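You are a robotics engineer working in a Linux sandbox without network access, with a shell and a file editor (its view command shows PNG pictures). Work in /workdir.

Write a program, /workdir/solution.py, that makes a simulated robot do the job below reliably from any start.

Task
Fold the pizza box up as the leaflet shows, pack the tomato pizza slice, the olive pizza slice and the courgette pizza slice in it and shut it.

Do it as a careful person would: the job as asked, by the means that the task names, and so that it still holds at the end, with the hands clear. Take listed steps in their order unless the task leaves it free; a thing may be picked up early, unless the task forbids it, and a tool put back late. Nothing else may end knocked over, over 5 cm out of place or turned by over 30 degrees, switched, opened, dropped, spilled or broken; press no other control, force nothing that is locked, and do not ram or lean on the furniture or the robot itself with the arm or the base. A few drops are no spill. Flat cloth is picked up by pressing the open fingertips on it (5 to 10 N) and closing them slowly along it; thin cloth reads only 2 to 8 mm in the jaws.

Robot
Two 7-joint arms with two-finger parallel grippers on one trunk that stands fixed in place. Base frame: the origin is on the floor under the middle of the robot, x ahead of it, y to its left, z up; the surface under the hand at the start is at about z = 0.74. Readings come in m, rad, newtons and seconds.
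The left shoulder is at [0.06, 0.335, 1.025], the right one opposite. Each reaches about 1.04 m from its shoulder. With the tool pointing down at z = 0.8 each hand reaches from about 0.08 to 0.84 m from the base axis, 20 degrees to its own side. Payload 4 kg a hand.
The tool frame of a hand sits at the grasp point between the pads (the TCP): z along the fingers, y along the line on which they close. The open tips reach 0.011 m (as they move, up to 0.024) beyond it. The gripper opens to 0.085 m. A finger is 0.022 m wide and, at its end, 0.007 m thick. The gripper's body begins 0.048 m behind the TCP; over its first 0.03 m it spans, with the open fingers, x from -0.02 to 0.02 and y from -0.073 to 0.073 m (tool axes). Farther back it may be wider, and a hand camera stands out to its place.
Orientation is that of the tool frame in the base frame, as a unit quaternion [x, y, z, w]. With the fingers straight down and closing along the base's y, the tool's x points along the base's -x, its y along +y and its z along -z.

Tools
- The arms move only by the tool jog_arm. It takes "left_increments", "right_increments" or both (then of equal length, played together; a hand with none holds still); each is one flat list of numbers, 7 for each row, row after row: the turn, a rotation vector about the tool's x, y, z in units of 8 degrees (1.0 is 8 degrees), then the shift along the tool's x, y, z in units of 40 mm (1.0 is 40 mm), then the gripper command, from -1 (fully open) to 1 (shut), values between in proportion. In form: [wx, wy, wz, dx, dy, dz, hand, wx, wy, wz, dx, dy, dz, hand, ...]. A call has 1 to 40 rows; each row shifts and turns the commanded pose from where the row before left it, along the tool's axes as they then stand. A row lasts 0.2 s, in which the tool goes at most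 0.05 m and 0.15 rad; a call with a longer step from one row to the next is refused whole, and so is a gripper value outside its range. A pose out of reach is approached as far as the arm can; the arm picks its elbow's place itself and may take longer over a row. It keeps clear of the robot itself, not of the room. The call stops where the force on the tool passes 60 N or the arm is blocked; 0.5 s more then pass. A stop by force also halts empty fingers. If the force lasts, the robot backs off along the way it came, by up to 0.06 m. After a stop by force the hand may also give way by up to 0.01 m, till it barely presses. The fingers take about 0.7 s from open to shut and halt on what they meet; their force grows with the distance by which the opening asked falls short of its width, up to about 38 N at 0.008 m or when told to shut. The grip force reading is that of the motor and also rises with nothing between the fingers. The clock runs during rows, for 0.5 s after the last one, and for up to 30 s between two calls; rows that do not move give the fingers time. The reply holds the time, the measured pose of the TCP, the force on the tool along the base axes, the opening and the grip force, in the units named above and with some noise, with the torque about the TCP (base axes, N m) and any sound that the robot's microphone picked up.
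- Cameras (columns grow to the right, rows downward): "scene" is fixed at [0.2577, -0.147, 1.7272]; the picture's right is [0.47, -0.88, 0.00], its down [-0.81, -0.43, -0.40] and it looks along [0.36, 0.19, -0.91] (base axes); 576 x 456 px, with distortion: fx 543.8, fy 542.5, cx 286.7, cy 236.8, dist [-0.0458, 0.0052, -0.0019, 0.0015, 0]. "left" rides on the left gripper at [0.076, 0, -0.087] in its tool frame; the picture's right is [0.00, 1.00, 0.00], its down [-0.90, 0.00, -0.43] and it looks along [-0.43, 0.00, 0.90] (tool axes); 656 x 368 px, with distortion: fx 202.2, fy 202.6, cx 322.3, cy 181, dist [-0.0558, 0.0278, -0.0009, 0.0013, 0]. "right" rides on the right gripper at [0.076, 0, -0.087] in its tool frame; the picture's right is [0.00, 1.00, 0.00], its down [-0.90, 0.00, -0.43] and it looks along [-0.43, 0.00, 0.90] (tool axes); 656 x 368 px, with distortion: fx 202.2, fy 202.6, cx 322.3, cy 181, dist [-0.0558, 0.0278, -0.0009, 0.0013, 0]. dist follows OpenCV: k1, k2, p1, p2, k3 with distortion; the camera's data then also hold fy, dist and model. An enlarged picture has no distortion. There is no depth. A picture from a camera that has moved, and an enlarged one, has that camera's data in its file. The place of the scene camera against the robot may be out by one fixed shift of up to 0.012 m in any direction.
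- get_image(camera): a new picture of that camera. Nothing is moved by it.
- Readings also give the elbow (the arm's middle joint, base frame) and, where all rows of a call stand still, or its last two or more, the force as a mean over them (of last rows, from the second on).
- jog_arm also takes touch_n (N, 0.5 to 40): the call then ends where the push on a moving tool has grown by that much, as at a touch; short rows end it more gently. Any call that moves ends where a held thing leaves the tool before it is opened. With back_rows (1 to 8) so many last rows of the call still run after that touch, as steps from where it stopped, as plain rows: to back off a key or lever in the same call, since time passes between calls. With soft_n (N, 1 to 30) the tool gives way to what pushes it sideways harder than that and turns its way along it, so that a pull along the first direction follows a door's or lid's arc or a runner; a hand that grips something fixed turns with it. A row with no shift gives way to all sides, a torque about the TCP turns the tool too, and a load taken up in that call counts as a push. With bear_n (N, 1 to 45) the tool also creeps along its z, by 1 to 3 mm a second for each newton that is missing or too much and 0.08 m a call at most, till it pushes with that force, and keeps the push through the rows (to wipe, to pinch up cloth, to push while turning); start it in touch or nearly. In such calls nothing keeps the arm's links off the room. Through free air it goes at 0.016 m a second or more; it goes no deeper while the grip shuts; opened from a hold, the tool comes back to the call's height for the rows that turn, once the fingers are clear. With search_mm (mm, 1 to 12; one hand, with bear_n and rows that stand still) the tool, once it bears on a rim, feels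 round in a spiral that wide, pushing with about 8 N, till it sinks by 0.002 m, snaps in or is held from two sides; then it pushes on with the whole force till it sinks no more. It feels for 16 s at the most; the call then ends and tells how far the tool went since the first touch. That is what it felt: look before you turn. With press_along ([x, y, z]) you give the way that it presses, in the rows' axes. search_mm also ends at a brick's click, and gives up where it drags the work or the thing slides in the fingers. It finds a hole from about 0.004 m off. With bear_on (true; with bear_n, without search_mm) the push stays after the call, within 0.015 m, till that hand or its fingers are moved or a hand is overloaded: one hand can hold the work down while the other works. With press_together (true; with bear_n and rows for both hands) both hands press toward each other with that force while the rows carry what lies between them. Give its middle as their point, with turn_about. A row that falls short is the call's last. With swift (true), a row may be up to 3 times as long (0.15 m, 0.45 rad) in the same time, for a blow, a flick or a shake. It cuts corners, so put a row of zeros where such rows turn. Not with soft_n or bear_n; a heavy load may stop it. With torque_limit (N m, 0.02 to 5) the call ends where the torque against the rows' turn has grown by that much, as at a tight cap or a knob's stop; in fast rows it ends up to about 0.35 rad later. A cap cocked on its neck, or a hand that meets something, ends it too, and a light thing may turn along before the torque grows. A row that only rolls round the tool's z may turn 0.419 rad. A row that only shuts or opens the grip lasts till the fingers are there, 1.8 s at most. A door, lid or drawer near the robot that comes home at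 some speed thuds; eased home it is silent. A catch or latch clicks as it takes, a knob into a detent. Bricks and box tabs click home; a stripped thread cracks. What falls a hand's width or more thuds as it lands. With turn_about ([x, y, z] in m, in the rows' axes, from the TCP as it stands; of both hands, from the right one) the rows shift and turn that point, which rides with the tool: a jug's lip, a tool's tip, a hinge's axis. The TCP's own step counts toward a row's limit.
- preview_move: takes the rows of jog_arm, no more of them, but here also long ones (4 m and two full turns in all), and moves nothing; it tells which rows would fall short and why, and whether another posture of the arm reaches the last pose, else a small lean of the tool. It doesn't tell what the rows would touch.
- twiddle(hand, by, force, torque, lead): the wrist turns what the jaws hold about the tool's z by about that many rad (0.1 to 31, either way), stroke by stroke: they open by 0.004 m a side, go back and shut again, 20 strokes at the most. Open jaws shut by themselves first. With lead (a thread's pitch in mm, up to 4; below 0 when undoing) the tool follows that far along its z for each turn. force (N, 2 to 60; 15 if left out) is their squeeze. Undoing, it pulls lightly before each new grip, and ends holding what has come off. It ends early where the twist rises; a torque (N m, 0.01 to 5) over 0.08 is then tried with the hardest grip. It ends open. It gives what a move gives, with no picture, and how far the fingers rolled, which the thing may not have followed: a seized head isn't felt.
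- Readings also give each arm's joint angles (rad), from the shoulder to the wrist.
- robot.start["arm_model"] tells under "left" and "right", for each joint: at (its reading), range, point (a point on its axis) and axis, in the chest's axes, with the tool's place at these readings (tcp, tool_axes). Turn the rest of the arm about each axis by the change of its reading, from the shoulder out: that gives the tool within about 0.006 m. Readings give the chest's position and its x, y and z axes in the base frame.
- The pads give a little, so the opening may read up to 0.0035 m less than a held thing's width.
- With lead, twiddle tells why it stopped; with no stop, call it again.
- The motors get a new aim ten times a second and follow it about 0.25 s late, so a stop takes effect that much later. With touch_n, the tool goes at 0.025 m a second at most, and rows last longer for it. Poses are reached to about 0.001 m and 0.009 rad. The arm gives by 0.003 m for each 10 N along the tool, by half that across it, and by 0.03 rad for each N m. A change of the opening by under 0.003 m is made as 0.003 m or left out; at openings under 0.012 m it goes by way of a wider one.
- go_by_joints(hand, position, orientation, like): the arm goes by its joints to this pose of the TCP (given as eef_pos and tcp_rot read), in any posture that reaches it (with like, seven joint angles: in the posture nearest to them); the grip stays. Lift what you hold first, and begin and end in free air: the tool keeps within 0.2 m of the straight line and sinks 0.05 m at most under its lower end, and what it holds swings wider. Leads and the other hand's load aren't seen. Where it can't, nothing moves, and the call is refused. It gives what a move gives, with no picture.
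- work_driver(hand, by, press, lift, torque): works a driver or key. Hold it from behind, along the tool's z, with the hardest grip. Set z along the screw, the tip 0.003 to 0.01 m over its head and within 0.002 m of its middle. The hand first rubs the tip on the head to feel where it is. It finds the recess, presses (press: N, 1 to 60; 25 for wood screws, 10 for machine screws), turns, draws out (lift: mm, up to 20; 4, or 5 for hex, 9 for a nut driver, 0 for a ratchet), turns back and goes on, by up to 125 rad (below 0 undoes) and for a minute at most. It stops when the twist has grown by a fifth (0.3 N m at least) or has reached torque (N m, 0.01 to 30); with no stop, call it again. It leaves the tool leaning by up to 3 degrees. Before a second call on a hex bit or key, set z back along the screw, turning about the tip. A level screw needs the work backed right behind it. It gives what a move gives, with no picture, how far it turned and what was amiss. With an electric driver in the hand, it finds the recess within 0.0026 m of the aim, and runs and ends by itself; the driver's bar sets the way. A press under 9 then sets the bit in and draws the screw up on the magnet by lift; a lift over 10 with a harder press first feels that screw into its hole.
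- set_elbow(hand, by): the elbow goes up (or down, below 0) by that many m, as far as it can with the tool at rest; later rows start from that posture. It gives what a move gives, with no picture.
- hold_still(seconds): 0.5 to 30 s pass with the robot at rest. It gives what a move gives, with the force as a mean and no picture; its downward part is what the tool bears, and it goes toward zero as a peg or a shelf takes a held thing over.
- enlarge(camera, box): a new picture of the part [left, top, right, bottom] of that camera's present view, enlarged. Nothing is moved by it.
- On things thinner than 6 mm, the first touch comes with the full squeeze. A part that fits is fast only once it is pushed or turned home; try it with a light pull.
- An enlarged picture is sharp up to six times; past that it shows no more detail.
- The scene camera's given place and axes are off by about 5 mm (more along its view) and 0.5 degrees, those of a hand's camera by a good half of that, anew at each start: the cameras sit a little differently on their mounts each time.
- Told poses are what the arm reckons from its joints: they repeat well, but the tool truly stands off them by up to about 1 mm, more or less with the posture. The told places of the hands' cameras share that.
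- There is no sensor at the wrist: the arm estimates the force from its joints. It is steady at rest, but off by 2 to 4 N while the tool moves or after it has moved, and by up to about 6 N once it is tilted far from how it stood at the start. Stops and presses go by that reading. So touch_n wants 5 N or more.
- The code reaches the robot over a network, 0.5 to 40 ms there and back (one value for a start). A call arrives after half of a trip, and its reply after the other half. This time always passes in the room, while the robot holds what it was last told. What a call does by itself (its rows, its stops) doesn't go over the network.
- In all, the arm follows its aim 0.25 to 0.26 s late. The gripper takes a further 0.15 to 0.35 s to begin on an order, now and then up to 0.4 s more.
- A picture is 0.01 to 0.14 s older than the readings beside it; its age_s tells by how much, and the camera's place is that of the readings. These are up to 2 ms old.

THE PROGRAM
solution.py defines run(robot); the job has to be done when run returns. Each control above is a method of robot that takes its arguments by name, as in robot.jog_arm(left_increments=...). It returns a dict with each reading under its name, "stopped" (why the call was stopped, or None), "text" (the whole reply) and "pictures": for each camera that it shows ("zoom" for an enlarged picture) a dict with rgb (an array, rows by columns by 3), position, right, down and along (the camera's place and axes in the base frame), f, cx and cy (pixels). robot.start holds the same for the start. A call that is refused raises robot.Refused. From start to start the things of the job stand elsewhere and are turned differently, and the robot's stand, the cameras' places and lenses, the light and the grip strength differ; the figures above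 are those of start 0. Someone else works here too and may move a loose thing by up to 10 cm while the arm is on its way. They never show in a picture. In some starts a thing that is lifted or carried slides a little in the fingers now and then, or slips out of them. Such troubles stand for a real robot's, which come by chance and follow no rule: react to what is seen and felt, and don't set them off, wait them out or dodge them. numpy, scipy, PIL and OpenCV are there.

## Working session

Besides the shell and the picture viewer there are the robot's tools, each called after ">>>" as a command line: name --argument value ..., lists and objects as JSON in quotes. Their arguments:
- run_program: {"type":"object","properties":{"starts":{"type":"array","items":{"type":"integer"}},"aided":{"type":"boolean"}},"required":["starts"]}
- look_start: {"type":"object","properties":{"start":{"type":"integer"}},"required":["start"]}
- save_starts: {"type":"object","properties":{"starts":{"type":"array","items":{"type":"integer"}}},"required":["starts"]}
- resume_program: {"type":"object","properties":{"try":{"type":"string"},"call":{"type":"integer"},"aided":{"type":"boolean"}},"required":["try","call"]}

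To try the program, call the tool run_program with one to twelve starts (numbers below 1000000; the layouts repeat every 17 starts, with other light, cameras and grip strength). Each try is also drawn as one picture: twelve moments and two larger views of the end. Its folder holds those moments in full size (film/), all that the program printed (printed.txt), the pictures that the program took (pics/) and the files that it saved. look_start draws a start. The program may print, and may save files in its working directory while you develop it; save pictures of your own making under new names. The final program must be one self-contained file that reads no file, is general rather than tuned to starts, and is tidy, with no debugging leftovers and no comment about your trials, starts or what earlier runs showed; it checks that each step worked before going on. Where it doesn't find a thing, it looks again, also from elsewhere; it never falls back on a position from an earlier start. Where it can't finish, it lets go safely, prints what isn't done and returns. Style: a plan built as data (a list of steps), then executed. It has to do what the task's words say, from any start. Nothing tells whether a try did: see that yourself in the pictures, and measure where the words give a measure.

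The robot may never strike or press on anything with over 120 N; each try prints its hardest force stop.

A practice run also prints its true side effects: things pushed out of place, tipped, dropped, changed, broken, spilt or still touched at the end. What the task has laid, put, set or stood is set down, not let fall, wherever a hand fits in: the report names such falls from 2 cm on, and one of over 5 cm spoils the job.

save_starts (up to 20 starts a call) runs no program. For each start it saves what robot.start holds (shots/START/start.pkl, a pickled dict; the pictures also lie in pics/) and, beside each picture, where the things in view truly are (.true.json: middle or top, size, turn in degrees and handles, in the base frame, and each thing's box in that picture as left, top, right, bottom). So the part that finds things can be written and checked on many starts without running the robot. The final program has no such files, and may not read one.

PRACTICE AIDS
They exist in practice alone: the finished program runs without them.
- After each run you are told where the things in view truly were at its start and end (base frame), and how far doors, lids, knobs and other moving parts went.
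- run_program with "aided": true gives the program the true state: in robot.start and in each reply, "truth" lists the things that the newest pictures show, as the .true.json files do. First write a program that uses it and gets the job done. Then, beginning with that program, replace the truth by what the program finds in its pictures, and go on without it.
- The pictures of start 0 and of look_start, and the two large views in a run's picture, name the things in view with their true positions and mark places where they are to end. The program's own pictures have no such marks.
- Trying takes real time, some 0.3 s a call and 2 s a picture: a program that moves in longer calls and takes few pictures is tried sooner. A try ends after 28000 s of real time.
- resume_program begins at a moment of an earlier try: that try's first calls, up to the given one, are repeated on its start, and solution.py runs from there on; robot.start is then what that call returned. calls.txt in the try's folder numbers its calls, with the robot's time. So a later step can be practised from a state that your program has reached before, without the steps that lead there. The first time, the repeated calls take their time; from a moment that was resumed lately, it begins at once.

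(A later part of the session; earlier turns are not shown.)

View /tmp/a.png

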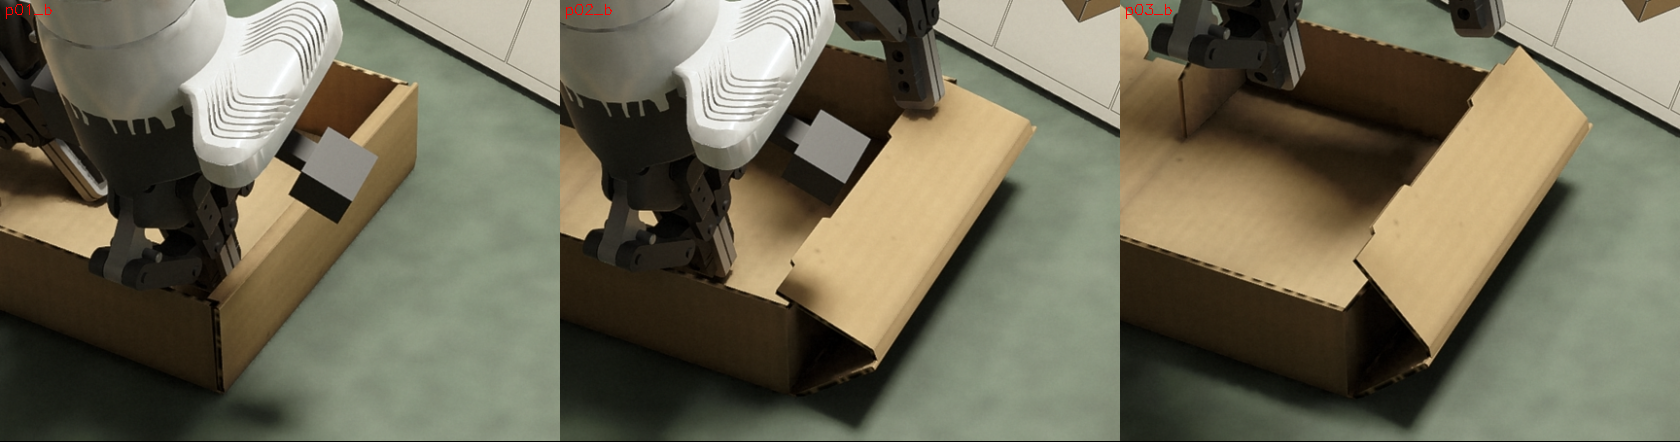

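```bash
cd /workdir; ls; ls dev; cat dev/lib0.py; cat dev/mk.sh; cat dev/lg.sh
```

```text
dev
pics
runs
shots
solution.py
start0
e1.py
e10.py
e11.py
e12.py
e13.py
e14.py
e15.py
e2.py
e3.py
e4.py
e5.py
e6.py
e7.py
e8.py
e9.py
kin.py
lg.sh
lib0.py
m.py
mk.sh
ortho_raw.png
prim.py
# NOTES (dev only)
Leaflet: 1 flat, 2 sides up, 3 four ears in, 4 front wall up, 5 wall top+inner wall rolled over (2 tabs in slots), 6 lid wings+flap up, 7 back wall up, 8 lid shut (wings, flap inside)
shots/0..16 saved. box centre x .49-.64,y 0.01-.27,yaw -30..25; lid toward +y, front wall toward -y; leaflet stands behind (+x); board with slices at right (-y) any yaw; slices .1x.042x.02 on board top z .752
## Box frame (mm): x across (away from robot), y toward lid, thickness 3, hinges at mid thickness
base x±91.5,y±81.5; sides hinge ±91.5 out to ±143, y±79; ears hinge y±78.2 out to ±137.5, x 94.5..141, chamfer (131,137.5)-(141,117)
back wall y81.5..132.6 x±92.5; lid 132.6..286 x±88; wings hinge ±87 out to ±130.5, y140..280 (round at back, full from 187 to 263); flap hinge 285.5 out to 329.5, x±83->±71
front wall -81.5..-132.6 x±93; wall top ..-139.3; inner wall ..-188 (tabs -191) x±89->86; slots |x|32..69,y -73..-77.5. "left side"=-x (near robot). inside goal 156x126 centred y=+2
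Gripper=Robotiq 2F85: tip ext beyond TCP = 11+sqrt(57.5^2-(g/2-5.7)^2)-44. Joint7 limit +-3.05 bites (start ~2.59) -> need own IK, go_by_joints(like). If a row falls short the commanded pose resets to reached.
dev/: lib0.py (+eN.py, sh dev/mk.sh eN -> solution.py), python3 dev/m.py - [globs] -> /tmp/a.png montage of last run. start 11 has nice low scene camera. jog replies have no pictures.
dev/kin.py FK accurate to 0.5mm. Reach pointing down ~730mm from shoulder (60,+-335). Measured TCP includes deflection (contact = pose error; ~2.5N/mm along tool, 1.5 across). closed tip touches table at TCP z=764.0
sh dev/lg.sh prints log.txt of last run (print is redirected). Lifting a flat panel by friction on its edge with 3N fails (only 1.5deg).
import numpy as np, cv2, pickle
from scipy.spatial.transform import Rotation as Rot, Slerp
np.set_printoptions(precision=1,suppress=True,linewidth=200)
_p=print
def print(*a): _p(*a,file=open('log.txt','a'))
def rz(a): return Rot.from_euler('z',a,degrees=True).as_matrix()
def rx(a): return Rot.from_euler('x',a,degrees=True).as_matrix()
def ry(a): return Rot.from_euler('y',a,degrees=True).as_matrix()
DOWN=np.diag([-1.,1,-1])
class W:
    def __init__(s,robot):
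        s.r=robot; s.last=robot.start; s.T={}; s.n=0
        s.upd(robot.start)
        s.cmd={h:s.meas(h) for h in('left','right')}
        if 'CMD' in globals(): s.cmd={h:(np.array(p),np.array(R)) for h,(p,R) in CMD.items()}
        s.g={h:(85 if s.last[h+'_opening']>0.084 else 0 if s.last[h+'_opening']<0.002 else s.last[h+'_opening']*1000) for h in('left','right')}
    def upd(s,r):
        if 'left_eef_pos' in r: s.last=r
        s.now={}
        for t in r.get('truth',[]): s.T[t['name']]=t; s.now[t['name']]=t
    def meas(s,h): return np.array(s.last[h+'_eef_pos'])*1000,Rot.from_quat(s.last[h+'_tcp_rot']).as_matrix()
    def frame(s):
        b=s.T['pizza box']; s.C=np.array(b['centre'])*1000; s.C[2]=740; s.B=rz(b['yaw'])
        pv={'left side':(-91.5,0),'right side':(91.5,0),'front wall':(0,-81.5),'back wall':(0,81.5)}
        A=[(0,0)];Q=[s.C[:2].copy()]
        for k,v in pv.items():
            if 'pizza box '+k in s.now: A.append(v); Q.append(np.array(s.now['pizza box '+k]['pivot'][:2])*1000)
        if len(A)>3:
            A=np.array(A)@[1,1j];Q=np.array(Q)@[1,1j]; z=np.vdot(A-A.mean(),Q-Q.mean()); z/=abs(z); c=Q.mean()-z*A.mean()
            s.C[:2]=c.real,c.imag; s.B=rz(np.degrees(np.angle(z)))
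    def rows(s,h,way,step,rstep):
        p,R=s.cmd[h]; g=s.g[h]; out=[]
        for w in way:
            p1=s.C+s.B@np.array(w[0],float); R1=s.B@w[1]; g=w[2] if len(w)>2 else g
            rv=Rot.from_matrix(R.T@R1).as_rotvec()
            n=int(max(1,np.ceil(np.linalg.norm(p1-p)/step),np.ceil(np.linalg.norm(rv)/rstep)))
            d=(p1-p)/n
            for i in range(n):
                out.append(list(np.degrees(rv/n)/8)+list(R.T@d/40)+[1-2*g/85]); R=R@Rot.from_rotvec(rv/n).as_matrix(); p=p+d
        s.cmd[h]=(p,R); s.g[h]=g
        return out
    def go(s,left=None,right=None,step=35,rstep=0.14,tag='',still=0,**kw):
        rows={h:s.rows(h,w,step,rstep) for h,w in(('left',left),('right',right)) if w}
        n=max(map(len,rows.values()))+still
        for h in rows: rows[h]+=[[0]*6+[rows[h][-1][6]]]*(n-len(rows[h]))
        for i in range(0,n,40):
            r=s.r.jog_arm(**{h+'_increments':[float(x) for row in rows[h][i:i+40] for x in row] for h in rows},**kw); s.upd(r)
            if r['stopped']: break
        s.show(tag,rows)
        for h in rows:
            if np.linalg.norm(s.meas(h)[0]-s.cmd[h][0])>45: print('RESET',h); s.cmd[h]=s.meas(h)
        return r
    def show(s,tag,hands=('left','right')):
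        r=s.last; o=f"{r['clock']:.0f} {tag} "
        f=lambda v:','.join(f'{x:.1f}' for x in v)
        for h in hands:
            p,R=s.meas(h); e=s.B.T@(p-s.cmd[h][0]); ra=np.degrees(Rot.from_matrix(R.T@s.cmd[h][1]).magnitude())
            o+=f"{h[0]}: e{f(e)}"+(f" r{ra:.1f}" if ra>.7 else '')+f" F{f(s.B.T@r[h+'_ft_force'])} "+(f"o{r[h+'_opening']*1000:.1f}/{r[h+'_finger_force']} " if .001<r[h+'_opening']<.084 else '')
        if r['stopped']: o+=' STOP '+str(r['stopped'])
        for k in r:
            if not any(x in k for x in('left','right','chest','truth','pictures','text','clock','stopped','arm_model')): o+=f' {k}={r[k]}'
        print(o,s.ang())
        pickle.dump((tag,{k:v for k,v in r.items() if k not in('pictures','text','truth')},dict(s.cmd)),open('data.pkl','ab'))
    def ang(s):
        b=s.now.get('pizza box'); d={''.join(w[0] for w in k.split()[2:]):round(t['now'],1) if abs(t['now'])>.4 else 0 for k,t in sorted(s.now.items()) if 'now' in t}
        if b: d['box']=f"{b['centre'][0]*1000:.0f},{b['centre'][1]*1000:.0f},{b['yaw']},{b['tilt']}"
        if not hasattr(s,'old'): s.old={}
        o=' '.join(f'{k}={v}' for k,v in d.items() if s.old.get(k,0)!=v); s.old.update(d); return '| '+o
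    def pic(s,cam,name,at=None,size=400):
        if at is None: r=s.r.get_image(camera=cam); p=r['pictures'][cam]
        else:
            if not hasattr(s,'sc'): s.sc=s.r.get_image(camera='scene')['pictures']['scene']
            c=s.sc; D=(s.C+s.B@np.array(at,float))/1000-c['position']; z=D@c['along']
            u=c['f']*(D@c['right'])/z+c['cx']; v=c['f']*(D@c['down'])/z+c['cy']; w=c['f']*size/2000/z
            r=s.r.enlarge(camera='scene',box=[int(max(0,u-w)),int(max(0,v-w*.79)),int(min(576,u+w)),int(min(456,v+w*.79))]); p=r['pictures']['zoom']
        s.upd(r); s.n+=1
        cv2.imwrite(f'p{s.n:02d}_{name}.png',cv2.cvtColor(p['rgb'],cv2.COLOR_RGB2BGR))
        pickle.dump((p,{k:v for k,v in s.last.items() if k!='pictures'},s.T),open(f'p{s.n:02d}_{name}.pkl','wb'))
def tip(p,R,g=0,ext=24):
    return (np.array(p,float)-R[:,2]*ext,R,g)
def joints(w,h,pose,pick=None):
    K=Kin(MODEL,h)
    p=w.C+w.B@pose[0]; R=w.B@pose[1]; sg=1 if h=='left' else -1
    def sc(q):
        P=K.fk(q)[2]; d=P[5]-P[1]; n=np.cross([0,0,1],d); n/=np.linalg.norm(n)
        return min(K.margin(q),0.6)+0.15*min(3.05-abs(q[6]),2)+0.15*min(3.05-abs(q[4]),1.5)+min(0,sg*(P[3]-P[1])@n)/200+min(0,P[3][2]-1050)/200
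    q=max(K.postures(p,R,60),key=sc)
    r=w.r.go_by_joints(hand=h,position=list(p/1000),orientation=list(Rot.from_matrix(R).as_quat()),like=list(q)); w.upd(r); w.cmd[h]=(p,R)
    w.show('joints',[h])
def ext(g): return 11+np.sqrt(57.5**2-(g/2-5.7)**2)-44
def fing(p,R,g,side):
    return (np.array(p,float)-R[:,2]*ext(g)-side*R[:,1]*g/2,R,g)
cd /workdir; cat dev/lib0.py dev/kin.py dev/prim.py dev/$1.py > solution.py
[ -n "$2" ] && python3 - $2 $3 >> solution.py <<'P'
import sys,glob,pickle
d=glob.glob(f'runs/{sys.argv[1]}*')[0]
t=[float(l.split()[1]) for l in open(d+'/calls.txt') if l.split()[0]==sys.argv[2]][0]
f=open(d+'/data.pkl','rb')
while 1:
    try: e=pickle.load(f)
    except EOFError: break
    if e[1]['clock']<=t+.05: b=e
print('CMD=',{h:(p.tolist(),R.tolist()) for h,(p,R) in b[2].items()},'#',b[0])
P
true
cd /workdir; d=$(ls -d runs/*|tail -1); cat $d/log.txt | cut -c1-260 | tail -${1:-100}; wc -l < $d/calls.txt
```

```bash
cd /workdir; cat dev/prim.py; cat dev/e11.py; cat dev/e15.py; cat dev/kin.py | head -120; cat dev/m.py
```

```text
Z=np.array([0,0,1.])
def sc(a): t=np.radians(a); return np.sin(t),np.cos(t)
def wait(w,t,h=[]): w.upd(w.r.hold_still(seconds=t)); w.show(f'wait{t}',h)
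def hold(w,h,xy,R,depth,z0=6,g=0):
    P=lambda z,d=(0,0):(lambda t:(t[0],t[1],g))(tip([xy[0]+d[0],xy[1]+d[1],z],R,ext=ext(g)))
    w.go(**{h:[P(z0+10)]},tag='h.above',still=2); F0=w.B.T@w.last[h+'_ft_force']
    w.go(**{h:[P(z0-depth)]},step=5,still=2,tag='h.press'); F=w.B.T@w.last[h+'_ft_force']-F0
    d=F[:2]*0.42
    w.go(**{h:[P(z0-depth,d)]},still=2,tag='h.even'); w.frame()
    p=w.B.T@(w.cmd[h][0]-w.C)
    return lambda v=(0,0,0):[(p+v,R,g)]
def unhold(w,h,up=60):
    p,R=w.meas(h); p=w.B.T@(p-w.C); R=w.B.T@w.cmd[h][1]
    w.go(**{h:[(p+[0,0,3],R),(p+[0,0,up],R)]},step=15,tag='unhold'); w.frame()
def lift(w,h,hh,H,O,u,L,R,ax,A,half=11):
    O=np.array(O,float);u=np.array(u,float)
    T=lambda a,z:tip(O+u*(a+half)+Z*z,R)
    def P(a,d): s,c=sc(a); return T((L-d)*c,(L-d)*s-2+3*min(a/3,1))
    w.go(**{h:[T(L+8,90),T(L+8,8)]},tag='p.above')
    w.go(**{h:[T(L+8,-2)]},step=5,tag='p.down')
    w.go(**{h:[P(0,ax)],hh:H(u*ax)},step=5,tag='p.in',still=2)
    for B in (A[:len(A)//2],A[len(A)//2:]):
        w.go(**{h:[P(a,ax) for a in B],hh:[H(u*ax*sc(a)[1])[0] for a in B]},step=16,tag='p.lift',still=2)
    w.go(**{h:[P(A[-1]*.75,4),P(A[-1]*.5,0),T(L+5,12),T(L+5,3)],hh:H()},step=6,tag='p.rel',still=2)
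    return T
def panel(w,h,hh,H,O,u,L,R,over,dw,ax=9):
    T=lift(w,h,hh,H,O,u,L,R,ax,list(range(2,20,2))+list(range(20,51,3)))
    w.go(**{h:[T(L*sc(a)[1]-2,max(3,L*sc(a)[0]-16)) for a in (20,30,40,50,60,70,80)]},step=8,tag='p.80',still=2)
    def Q(o,r=L-11): s,c=sc(o); return T(r*c+1.5*s,1.5+r*s-1.5*c)
    for d in dw:
        w.go(**{h:[Q(a) for a in list(range(80,over,12))+[over]]},step=12,tag=f'over{over}',still=2)
        wait(w,d)
        w.go(**{h:[Q(a) for a in range(over,70,-12)]+[T(28,L-18)]},step=12,tag='back',still=2)
    w.go(**{h:[T(35,100)]},tag='p.up'); w.frame()
def ear(w,h,sx,sy,R,gend=13,dw=0):
    g=60; z=25
    def G(x,y,z=z,g=g): return (np.array([sx*(x+30),sy*(y+11),z])-R[:,2]*ext(g),R,g)
    def E(a,r=40):
        s,c=sc(a); return G(100-r*s+1.5*c+14*max(0,min(1,(90-a)/30)),78.2+r*c+1.5*s+2)
    w.go(**{h:[G(130,112,100),G(130,112)]},tag='e.start')
    w.go(**{h:[E(a) for a in range(0,121,15)]+[G(57,42)]},step=12,tag='e.sweep',still=2)
    w.go(**{h:[G(57,42,g=gend)]},tag='e.pinch',still=5)
    if dw: wait(w,dw)
    w.go(**{h:[G(57,42)]},tag='e.open',still=4)
    w.go(**{h:[E(a) for a in (120,100,80,65)]},step=14,tag='e.back',still=2)
    p=E(65)
    w.go(**{h:[(p[0]+[0,0,75],R,g)]},tag='e.up')
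FING=np.array([(sx*w_,sy*b,-h) for h,w_,b in [(h,11,np.interp(h,[0,10,30,50],[7,13,14,30])) for h in range(0,51,2)] for sx in(1,-1) for sy in(1,-1)])
def ear2(w,h,sx,sy,R,a0=-45,a1=170,dw=0):
    Fp=FING@R.T; zl=Fp[:,2].min()
    def E(a,gap=0,up=0):
        s,c=sc(a); d=np.array([-sx*s,sy*c,0]); n=np.array([sx*c,sy*s,0])
        z=np.interp(a,[100,150],[28,12])-zl; r=np.interp(a,[100,150],[36,46])
        P=Fp[Fp[:,2]+z<=51]
        return tip(np.array([sx*91.5,sy*78.2,z+up])+d*r+n*(1.5+gap-(P@n).min()),R)
    w.go(**{h:[E(a0,6,70),E(a0,6)]},tag='e.start')
    w.go(**{h:[E(a) for a in range(a0,121,15)]},step=12,tag='e.120',still=2)
    w.go(**{h:[E(a) for a in (135,150,160,a1)]},step=8,tag='e.over',still=2)
    if dw: wait(w,dw)
    w.go(**{h:[E(a) for a in (160,150,135,120,105,90,75)]+[E(75,4,60)]},step=12,tag='e.back',still=2)
def nudge(w,h,sx,y,R,x=90.5):
    Fp=FING@R.T; n=np.array([sx,0,0]); z=36-Fp[:,2].min(); P=Fp[Fp[:,2]+z<=52]
    N=lambda x,up=0: tip(np.array([0,y,z+up])+n*(x-(P@n).min()),R)
    w.go(**{h:[N(115,60),N(115)]},tag='n.start')
    w.go(**{h:[N(x)]},step=6,tag='n.in',still=2)
    w.go(**{h:[N(112),N(112,60)]},step=10,tag='n.out',still=2)
def front(w,H):
    R=rz(90)@DOWN
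    joints(w,'right',tip([0,-210,100],R))
    T=lift(w,'right','left',H,[0,-132.6,0],[0,-1,0],55.4,R,9,list(range(2,20,2))+list(range(20,51,3)))
    T=lambda a,z:tip([0,-81.5-a-11,z],R)
    def P(a,ch): s,c=sc(a); return T(ch*c,max(3,ch*s-16))
    w.go(right=[P(*a) for a in [(8,104),(14,102),(20,101),(30,100),(40,99),(50,98),(60,97),(70,96)]],step=6,tag='f70',still=2)
    w.go(right=[T(15,80),T(-8,80)],step=6,tag='f.90',still=2)
    w.go(right=[T(60,70),T(100,70)],step=8,tag='f.rel',still=2)
def roll(w):
    def C(y,z,lam):
        R=rx(lam)@ry(-20)@rz(90)@DOWN; s,c=sc(lam)
        return tip([10,y+11*c-2.4*s,z+11*s+2.4*c],R)
    joints(w,'right',C(-200,75,20))
    P=[[(-190,55,20),(-150,58,20),(-125,70,20),(-95,82,20),(-70,83,20)],[(-57,78,20),(-48,71,20)],[(-52,65,20)],[(-53,58,20),(-53,52,20)],[(-55,40,20)],[(-58,32,20)],[(-63,26,10)],[(-69,22,0)],[(-73,20,0)],[(-77,19,0)],[(-81,18,-2)]]
    for i,Q in enumerate(P):
        r=w.go(right=[C(*q) for q in Q],step=8 if i==0 else 4,rstep=.05,tag=f'r{Q[-1]}',still=2)
        for l in w.last['text'].split('\n'):
            if 'ound' in l or 'lick' in l: print(l)
        if i in(3,5,7,10): w.pic('scene','b',[0,-70,40],260)
        if r['stopped']: break
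    w.go(right=[C(-50,25,0),C(-50,90,0)],step=6,tag='rel',still=2)
    w.pic('scene','b',[0,-70,40],260)
def run(robot):
    w=W(robot); w.frame()
    RH=rz(-10)@rx(45)@DOWN
    w.go(left=[tip([-165,10,200],DOWN)],right=[tip([-60,-350,200],DOWN)],tag='L above')
    joints(w,'right',tip([0,-15,100],RH))
    H=hold(w,'right',(0,-15),RH,28)
    panel(w,'left','right',H,[-91.5,-15,0],[-1,0,0],51.5,DOWN,159,[7])
    w.go(left=[tip([-120,60,150],DOWN),tip([150,60,150],DOWN)],tag='cross'); w.frame()
    panel(w,'left','right',H,[91.5,-15,0],[1,0,0],51.5,DOWN,164,[7])
    ear2(w,'left',1,1,DOWN)
    ear2(w,'left',-1,1,DOWN)
    unhold(w,'right',100)
    w.go(right=[tip([0,-250,150],RH)])
    RH2=rx(-40)@DOWN
    joints(w,'left',tip([0,40,100],RH2))
    H=hold(w,'left',(0,40),RH2,20)
    joints(w,'right',tip([-140,-120,120],DOWN))
    ear2(w,'right',-1,-1,DOWN)
    nudge(w,'right',-1,-50,DOWN)
    RR=rx(12)@ry(-22)@rz(180)@DOWN
    joints(w,'right',tip([120,-130,120],RR))
    ear2(w,'right',1,-1,RR)
    nudge(w,'right',1,-60,RR)
    w.frame(); w.pic('scene','b',[0,0,50],400)
    front(w,H)
    roll(w)
def snd(w):
    for l in w.last['text'].split('\n'):
        if 'ound' in l or 'lick' in l: print(l)
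def run(robot):
    w=W(robot); w.frame()
    p=w.B.T@(w.cmd['left'][0]-w.C); RH=w.B.T@w.cmd['left'][1]
    H=lambda v=(0,0,0):[(p+v,RH,0)]
    def C(y,z,lam):
        R=rx(lam)@ry(-15)@rz(90)@DOWN; s,c=sc(lam)
        return tip([-30,y+11*c-1.8*s,z+11*s+1.8*c],R)
    P=[([(-190,55,20),(-150,58,20),(-125,66,10),(-105,72,5),(-90,72,0),(-78,67,0)],-5),([(-70,60,0),(-66,54,0)],0),([(-52,55,0)],0),([(-50,46,0),(-52,38,0)],0),([(-56,30,0)],0),([(-63,22,0)],3),([(-72,17,0)],5),([(-81,12,-2)],7),([(-82,0,-2)],6),([(-83,-24,-2)],6)]
    for i,(Q,hy) in enumerate(P):
        r=w.go(right=[C(*q) for q in Q],left=H((0,hy,0)),step=8 if i==0 else 3,rstep=.05,tag=f'r{Q[-1]}',still=2); snd(w)
        if r['stopped']: break
    w.pic('scene','b',[0,-70,40],260)
    unhold(w,'left',100); w.show('')
    RL=rz(-90)@DOWN
    RL=rx(-15)@ry(8)@rz(-90)@DOWN
    joints(w,'left',tip([60,20,130],RL))
    w.go(left=[tip([60,-75,90],RL),tip([60,-75,66],RL)],tag='above',still=2)
    for z in (55,50,45,40,35,30):
        w.go(left=[tip([60,-75,z],RL)],step=3,tag=f'z{z}',still=2); snd(w)
    w.pic('scene','b',[0,-70,40],260)
    w.go(left=[tip([60,-75,100],RL)],step=6,tag='up',still=2); snd(w)
    w.go(right=[C(-72,5,0),C(-50,25,0),C(-50,90,0)],step=6,tag='rel',still=2); snd(w)
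    w.pic('scene','b',[0,-70,40],260)
def rodr(a,t):
    K=np.array([[0,-a[2],a[1]],[a[2],0,-a[0]],[-a[1],a[0],0]])
    return np.eye(3)+np.sin(t)*K+(1-np.cos(t))*K@K
class Kin:
    def __init__(s,start,h):
        m=start['arm_model'][h]; A=np.array(start['chest axes']).T; c=np.array(start['chest position'])
        s.q0=np.array(m['at']); s.lo,s.hi=np.array(m['range']).T
        s.P=(np.array(m['point'])@A.T+c)*1000; s.A=np.array(m['axis'])@A.T; s.A/=np.linalg.norm(s.A,axis=1)[:,None]
        s.t=(A@m['tcp']+c)*1000; s.R=A@np.array(m['tool_axes']).T
    def fk(s,q):
        R=np.eye(3); t=np.zeros(3); P=np.zeros((7,3)); A=np.zeros((7,3))
        for i in range(7):
            P[i]=R@s.P[i]+t; A[i]=R@s.A[i]
            R=R@rodr(s.A[i],q[i]-s.q0[i]); t=P[i]-R@s.P[i]
        return R@s.t+t,R@s.R,P,A
    def ik(s,q,p,R,n=30):
        q=np.array(q,float)
        for _ in range(n):
            t,Q,P,A=s.fk(q)
            e=np.r_[(p-t)/1000,0.3*Rot.from_matrix(R@Q.T).as_rotvec()]
            if np.linalg.norm(e)<3e-4: return q
            J=np.vstack([np.cross(A,t-P).T/1000,0.3*A.T])
            d=J.T@np.linalg.solve(J@J.T+1e-4*np.eye(6),e)
            q+=d*min(1,0.5/np.abs(d).max())
        return None
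    def margin(s,q): return min((q-s.lo).min(),(s.hi-q).min())
    def postures(s,p,R,n=40):
        rng=np.random.default_rng(0); out=[]
        for _ in range(n):
            q=s.ik(rng.uniform([-1.5,.2,-2.5,.6,-2.5,-1.8,-3],[1.5,1.6,1,2,2.5,1.8,3]),p,R)
            if q is None: continue
            q=(q+np.pi)%(2*np.pi)-np.pi
            if s.margin(q)>0 and q[1]>0: out.append(q)
        return out
MODEL={'arm_model': {'left': {'at': [-0.5688, 0.69447, -1.07687, 1.45944, 0.61401, 1.35211, 2.59967], 'range': [[-3.05433, 3.05433], [-2.19911, 2.19911], [-3.05433, 3.05433], [0.03491, 2.53073], [-3.05433, 3.05433], [-2.04204, 2.04204], [-3.05433, 3.05433]], 'point': [[0.06, 0.33, -0.1284], [0.0571, 0.3345, 0.0], [0.1671, 0.4124, 0.1617], [0.2786, 0.4801, 0.3269], [0.4508, 0.3701, 0.2854], [0.5393, 0.3166, 0.2625], [0.5392, 0.3162, 0.0951]], 'axis': [[0.0, 0.0, -1.0], [-0.5386, 0.8426, 0.0], [0.5392, 0.3447, 0.7684], [0.3147, 0.7638, -0.5635], [0.8362, -0.504, -0.2162], [0.516, 0.8566, -0.0012], [0.0, -0.0014, -1.0]], 'slides': [False, False, False, False, False, False, False], 'tcp': [0.5392, 0.316, -0.047], 'tool_axes': [[-1.0, 0.0003, 0.0], [0.0003, 1.0, -0.0014], [0.0, -0.0014, -1.0]]}, 'right': {'at': [-0.36268, 0.60092, -1.0013, 1.56573, 0.5229, 1.26414, 2.42199], 'range': [[-3.05433, 3.05433], [-2.19911, 2.19911], [-3.05433, 3.05433], [0.03491, 2.53073], [-3.05433, 3.05433], [-2.04204, 2.04204], [-3.05433, 3.05433]], 'point': [[0.06, -0.33, -0.1284], [0.0581, -0.335, 0.0], [0.1671, -0.3832, 0.1735], [0.2754, -0.4206, 0.3501], [0.4219, -0.2848, 0.2904], [0.4978, -0.2181, 0.2586], [0.4979, -0.2179, 0.0911]], 'axis': [[0.0, 0.0, 1.0], [0.3548, 0.9349, 0.0], [-0.5287, 0.2006, -0.8248], [-0.4581, 0.7506, 0.4762], [-0.7173, -0.6285, 0.3007], [-0.6591, 0.7521, -0.0001], [-0.001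, -0.0007, 1.0]], 'slides': [False, False, False, False, False, False, False], 'tcp': [0.498, -0.2178, -0.0509], 'tool_axes': [[-1.0, 0.0001, -0.001], [0.0001, 1.0, 0.0007], [0.001, 0.0007, -1.0]]}}, 'chest axes': [[1.0, 0.0004, 0.0], [-0.0004, 1.0, 0.0], [0.0, 0.0, 1.0]], 'chest position': [0.0001, 0.0001, 1.0247]}
import sys,glob,cv2,numpy as np,os
d=sorted(glob.glob('/workdir/runs/*'))[-1] if sys.argv[1]=='-' else glob.glob(f'/workdir/runs/{sys.argv[1]}*')[0]
fs=[f for pat in (sys.argv[2:] or ['p*.png']) for f in sorted(glob.glob(d+'/'+pat))]
N=int(os.environ.get('N',3)); Wd=int(os.environ.get('W',500)); H=int(Wd*.79)
ims=[]
for f in fs:
    i=cv2.imread(f); k=min(Wd/i.shape[1],H/i.shape[0]); i=cv2.resize(i,None,fx=k,fy=k,interpolation=cv2.INTER_AREA); o=np.zeros((H,Wd,3),'u1'); o[:i.shape[0],:i.shape[1]]=i[:H,:Wd]
    cv2.putText(o,os.path.basename(f)[:-4],(4,14),0,0.5,(0,0,255),1); ims.append(o)
while len(ims)%N: ims.append(ims[0]*0)
cv2.imwrite('/tmp/a.png',np.vstack([np.hstack(ims[i:i+N]) for i in range(0,len(ims),N)]))
```

View /workdir/start0/pics/000_scene.png

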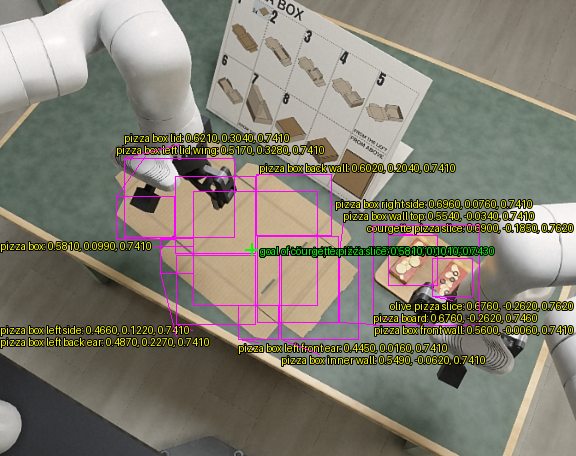

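```bash
cd /workdir; ls runs; ls runs/019*; cat runs/019*/log.txt | cut -c1-220 | tail -30; cat runs/019*/calls.txt | tail -25; cat shots/11/pics/*scene.true.json | head -150
```

```text
002_start1
003_start11
004_start11
005_start11
006_start11
007_start11
008_start11
009_start11
010_start11
011_start11
012_start11
013_start11
014_start11
015_start11
016_start11
017_start11
018_start11
019_start11
020_start11
021_start11
022_start11
023_start11
024_start11
calls.txt
data.pkl
film
film.png
log.txt
p01_b.pkl
p01_b.png
p02_b.pkl
p02_b.png
p03_b.pkl
p03_b.png
p04_b.pkl
p04_b.png
p05_b.pkl
p05_b.png
p06_b.pkl
p06_b.png
pics
printed.txt
solution.py
165 e.start r: e1.0,-0.2,-0.4 F-0.5,1.6,-1.6  | 
170 e.120 r: e0.6,-0.5,0.7 F1.4,2.4,-1.7  | rfe=117.0 rs=91.2
172 e.over r: e0.2,-0.4,0.5 F-0.9,2.1,-1.5  | rfe=165.1 rs=80.1
177 e.back r: e0.6,-0.6,-0.4 F-0.3,0.4,-1.7  | rfe=85.9
178 n.start r: e0.3,-0.9,0.3 F0.9,1.5,-2.5  | 
180 n.in r: e1.0,-0.9,0.2 F-0.3,2.2,-2.1  | rs=91.3
183 n.out r: e0.7,-0.4,1.0 F-0.8,2.2,-0.6  | rs=88.5
194 joints r: e0.5,-0.3,-0.6 F0.0,1.8,0.6  | lfe=86.2 rbe=88.3
195 p.above r: e-0.4,-0.3,0.1 F-0.2,0.0,-0.1  | 
196 p.down r: e0.3,0.1,1.8 F-0.1,1.8,4.3  | 
198 p.in l: e3.5,7.5,19.5 F-4.8,12.4,34.1 r: e0.8,-9.1,2.1 r0.8 F-6.0,-11.5,6.4  | 
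201 p.lift l: e3.9,6.8,19.7 F-4.5,12.3,34.2 r: e1.6,-10.2,-2.4 r1.2 F-1.0,-11.2,0.7  | fw=3.0 iw=4.7 wt=5.1 box=593,226,0.0,0
204 p.lift l: e4.1,4.4,19.7 F-3.1,7.8,33.7 r: e2.5,-4.9,1.4 F1.4,-5.2,2.7  | fw=0 iw=39.5 wt=16.4 box=593,226,1.0,0
207 p.rel l: e4.1,-1.2,19.7 r1.0 F0.3,0.1,33.2 r: e0.6,-0.5,0.5 F0.6,1.4,1.1  | fw=0.7 iw=16.7 wt=3.9
212 f70 r: e0.8,-1.6,2.0 F-0.1,-0.6,2.7  | fw=47.7 iw=35.1 lfe=86.8 ls=89.7 wt=14.7 box=593,227,1.0,0
214 f.90 r: e0.0,-0.5,1.6 F-0.0,-0.1,2.8  | fw=83.4 iw=28.1 lfe=89.2 ls=89.4 rfe=89.0 rs=87.6 wt=11.1
218 f.rel r: e0.2,-0.3,0.3 F0.8,1.8,-0.1  | fw=39.7 iw=17.0 lfe=86.3 rfe=85.9 wt=4.2
221 joints r: e-0.0,-0.1,-0.6 F-1.8,1.2,-2.7  | 
226 r(-70, 83, 20) r: e0.1,0.2,0.1 F0.4,-0.3,0.2  | fw=90.5 iw=30.6 lfe=90.1 ls=89.0 rfe=90.1 rs=87.1 wt=13.0
229 r(-48, 71, 20) r: e0.4,-1.0,0.3 F0.6,-2.7,1.1  | iw=41.5 wt=25.7
230 r(-52, 65, 20) r: e-0.6,2.4,3.7 F1.8,3.2,4.6  | iw=44.1 lfe=90.0 rfe=90.0 wt=25.5
232 r(-53, 52, 20) r: e-0.7,2.2,3.9 F-0.7,1.9,4.5  | fw=87.9 iw=68.0 lfe=89.5 rfe=89.4 wt=28.9
233 r(-55, 40, 20) r: e-0.6,2.5,3.3 F0.7,1.2,4.6  | fw=89.4 iw=92.2 lfe=89.6 rfe=89.6
235 r(-58, 32, 20) r: e-0.8,2.3,2.7 F-1.3,1.0,2.6  | fw=86.9 iw=108.8 lfe=89.4 rfe=89.3 rs=87.2 wt=28.3
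237 r(-63, 26, 10) r: e-1.1,3.2,2.7 F0.6,2.4,0.6  | fw=89.1 iw=121.5 lfe=89.5 rfe=89.5 rs=87.8 wt=27.7
238 r(-69, 22, 0) r: e-1.5,4.4,2.7 F2.0,6.6,3.2  | fw=90.5 iw=129.7 lfe=90.0 rfe=89.8 rs=88.1 wt=29.1
240 r(-73, 20, 0) r: e-1.8,6.4,3.6 r0.9 F1.6,8.0,1.6  | iw=128.9 lfe=89.9 ls=89.1 rs=88.3 wt=34.4
241 r(-77, 19, 0) r: e-1.7,8.3,3.4 r1.1 F1.9,11.7,2.0  | fw=90.6 iw=127.6 ls=89.3 rfe=89.9 rs=88.6 wt=40.4 box=593,226,0.0,0
242 r(-81, 18, -2) r: e-2.4,9.3,3.3 r1.2 F2.4,13.2,0.9  | iw=126.2 lfe=90.0 ls=89.4 rs=88.7 wt=45.8
246 rel r: e-0.1,-0.2,0.9 F1.7,0.4,-2.4  | fw=51.9 iw=73.8 lfe=86.9 rfe=86.2 rs=88.5 wt=20.3
64 197.9 s jog_arm
65 200.8 s jog_arm
66 203.8 s jog_arm
67 206.7 s jog_arm
68 211.8 s jog_arm
69 214.3 s jog_arm
70 218.0 s jog_arm
71 221.0 s go_by_joints
72 226.3 s jog_arm
73 228.6 s jog_arm
74 229.9 s jog_arm
75 231.7 s jog_arm
76 231.7 s enlarge
77 233.4 s jog_arm
78 234.9 s jog_arm
79 234.9 s enlarge
80 236.6 s jog_arm
81 238.3 s jog_arm
82 238.3 s enlarge
83 239.7 s jog_arm
84 241.0 s jog_arm
85 242.1 s jog_arm
86 242.1 s enlarge
87 246.4 s jog_arm
88 246.4 s enlarge
{"time_s": 0.0, "things": [{"name": "pizza box", "centre": [0.589, 0.226, 0.741], "size": [0.183, 0.163, 0.003], "yaw": 0.0, "tilt": 0, "foot_top_z": [0.74, 0.743], "box": [165, 228, 292, 311]}, {"name": "tomato pizza slice", "centre": [0.524, -0.095, 0.762], "size": [0.1, 0.042, 0.02], "yaw": -154.0, "tilt": 0, "foot_top_z": [0.752, 0.772], "box": [365, 316, 397, 371]}, {"name": "pizza box inside", "top": [0.589, 0.227, 0.743], "size": [0.156, 0.126], "yaw": 0.0}, {"name": "olive pizza slice", "centre": [0.555, -0.167, 0.762], "size": [0.1, 0.042, 0.02], "yaw": -160.0, "tilt": 0, "foot_top_z": [0.752, 0.772], "box": [415, 319, 448, 375]}, {"name": "courgette pizza slice", "centre": [0.585,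 -0.239, 0.762], "size": [0.1, 0.042, 0.02], "yaw": -160.0, "tilt": 0, "foot_top_z": [0.752, 0.772], "box": [465, 322, 501, 379]}, {"name": "pizza board", "centre": [0.555, -0.167, 0.746], "size": [0.15, 0.24, 0.012], "yaw": -157.0, "tilt": 0, "foot_top_z": [0.74, 0.752], "box": [352, 312, 518, 399]}, {"name": "pizza box back wall", "centre": [0.589, 0.333, 0.741], "moves": "turns", "axis": [1.0, 0.0, 0.0], "pivot": [0.589, 0.307, 0.741], "now": -0.0, "shut_open": [90.0, 0.0], "box": [144, 222, 221, 281]}, {"name": "pizza box left back ear", "centre": [0.472, 0.332, 0.741], "handles": [[0.482, 0.354, 0.741]], "moves": "turns", "axis": [1.0, 0.0, 0.0], "pivot": [0.471, 0.303, 0.741], "now": 0.0, "shut_open": [90.0, 0.0], "box": [128, 272, 166, 298]}, {"name": "pizza box left side", "centre": [0.472, 0.225, 0.741], "moves": "turns", "axis": [0.0, 1.0, 0.0], "pivot": [0.498, 0.225, 0.741], "now": 0.0, "shut_open": [90.0, 0.0], "box": [149, 281, 240, 330]}, {"name": "pizza box lid", "centre": [0.588, 0.435, 0.741], "moves": "turns", "axis": [1.0, 0.0, 0.0], "pivot": [0.589, 0.358, 0.741], "now": 0.0, "shut_open": [90.0, 0.0], "box": [85, 204, 199, 271]}, {"name": "pizza box left lid wing", "centre": [0.482, 0.438, 0.741], "handles": [[0.466, 0.45, 0.741]], "moves": "turns", "axis": [0.0, 1.0, 0.0], "pivot": [0.501, 0.435, 0.741], "now": 0.0, "shut_open": [90.0, 0.0], "box": [77, 248, 142, 276]}, {"name": "pizza box right back ear", "centre": [0.706, 0.333, 0.741], "handles": [[0.702, 0.355, 0.741]], "moves": "turns", "axis": [1.0, 0.0, 0.0], "pivot": [0.707, 0.304, 0.741], "now": 0.0, "shut_open": [90.0, 0.0], "box": [200, 211, 236, 228]}, {"name": "pizza box right side", "centre": [0.706, 0.226, 0.741], "moves": "turns", "axis": [0.0, -1.0, 0.0], "pivot": [0.681, 0.226, 0.741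], "now": 0.0, "shut_open": [90.0, 0.0], "box": [223, 216, 303, 251]}, {"name": "pizza box right lid wing", "centre": [0.695, 0.439, 0.741], "handles": [[0.71, 0.45, 0.741]], "moves": "turns", "axis": [0.0, -1.0, 0.0], "pivot": [0.675, 0.435, 0.741], "now": 0.0, "shut_open": [90.0, 0.0], "box": [145, 197, 199, 222]}, {"name": "pizza box front wall", "centre": [0.59, 0.118, 0.741], "moves": "turns", "axis": [-1.0, 0.0, 0.0], "pivot": [0.59, 0.144, 0.741], "now": -0.0, "shut_open": [90.0, 0.0], "box": [241, 251, 316, 321]}, {"name": "pizza box left front ear", "centre": [0.473, 0.118, 0.741], "handles": [[0.483, 0.095, 0.741]], "moves": "turns", "axis": [-1.0, 0.0, 0.0], "pivot": [0.472, 0.147, 0.741], "now": -0.0, "shut_open": [90.0, 0.0], "box": [224, 310, 270, 338]}]}
```

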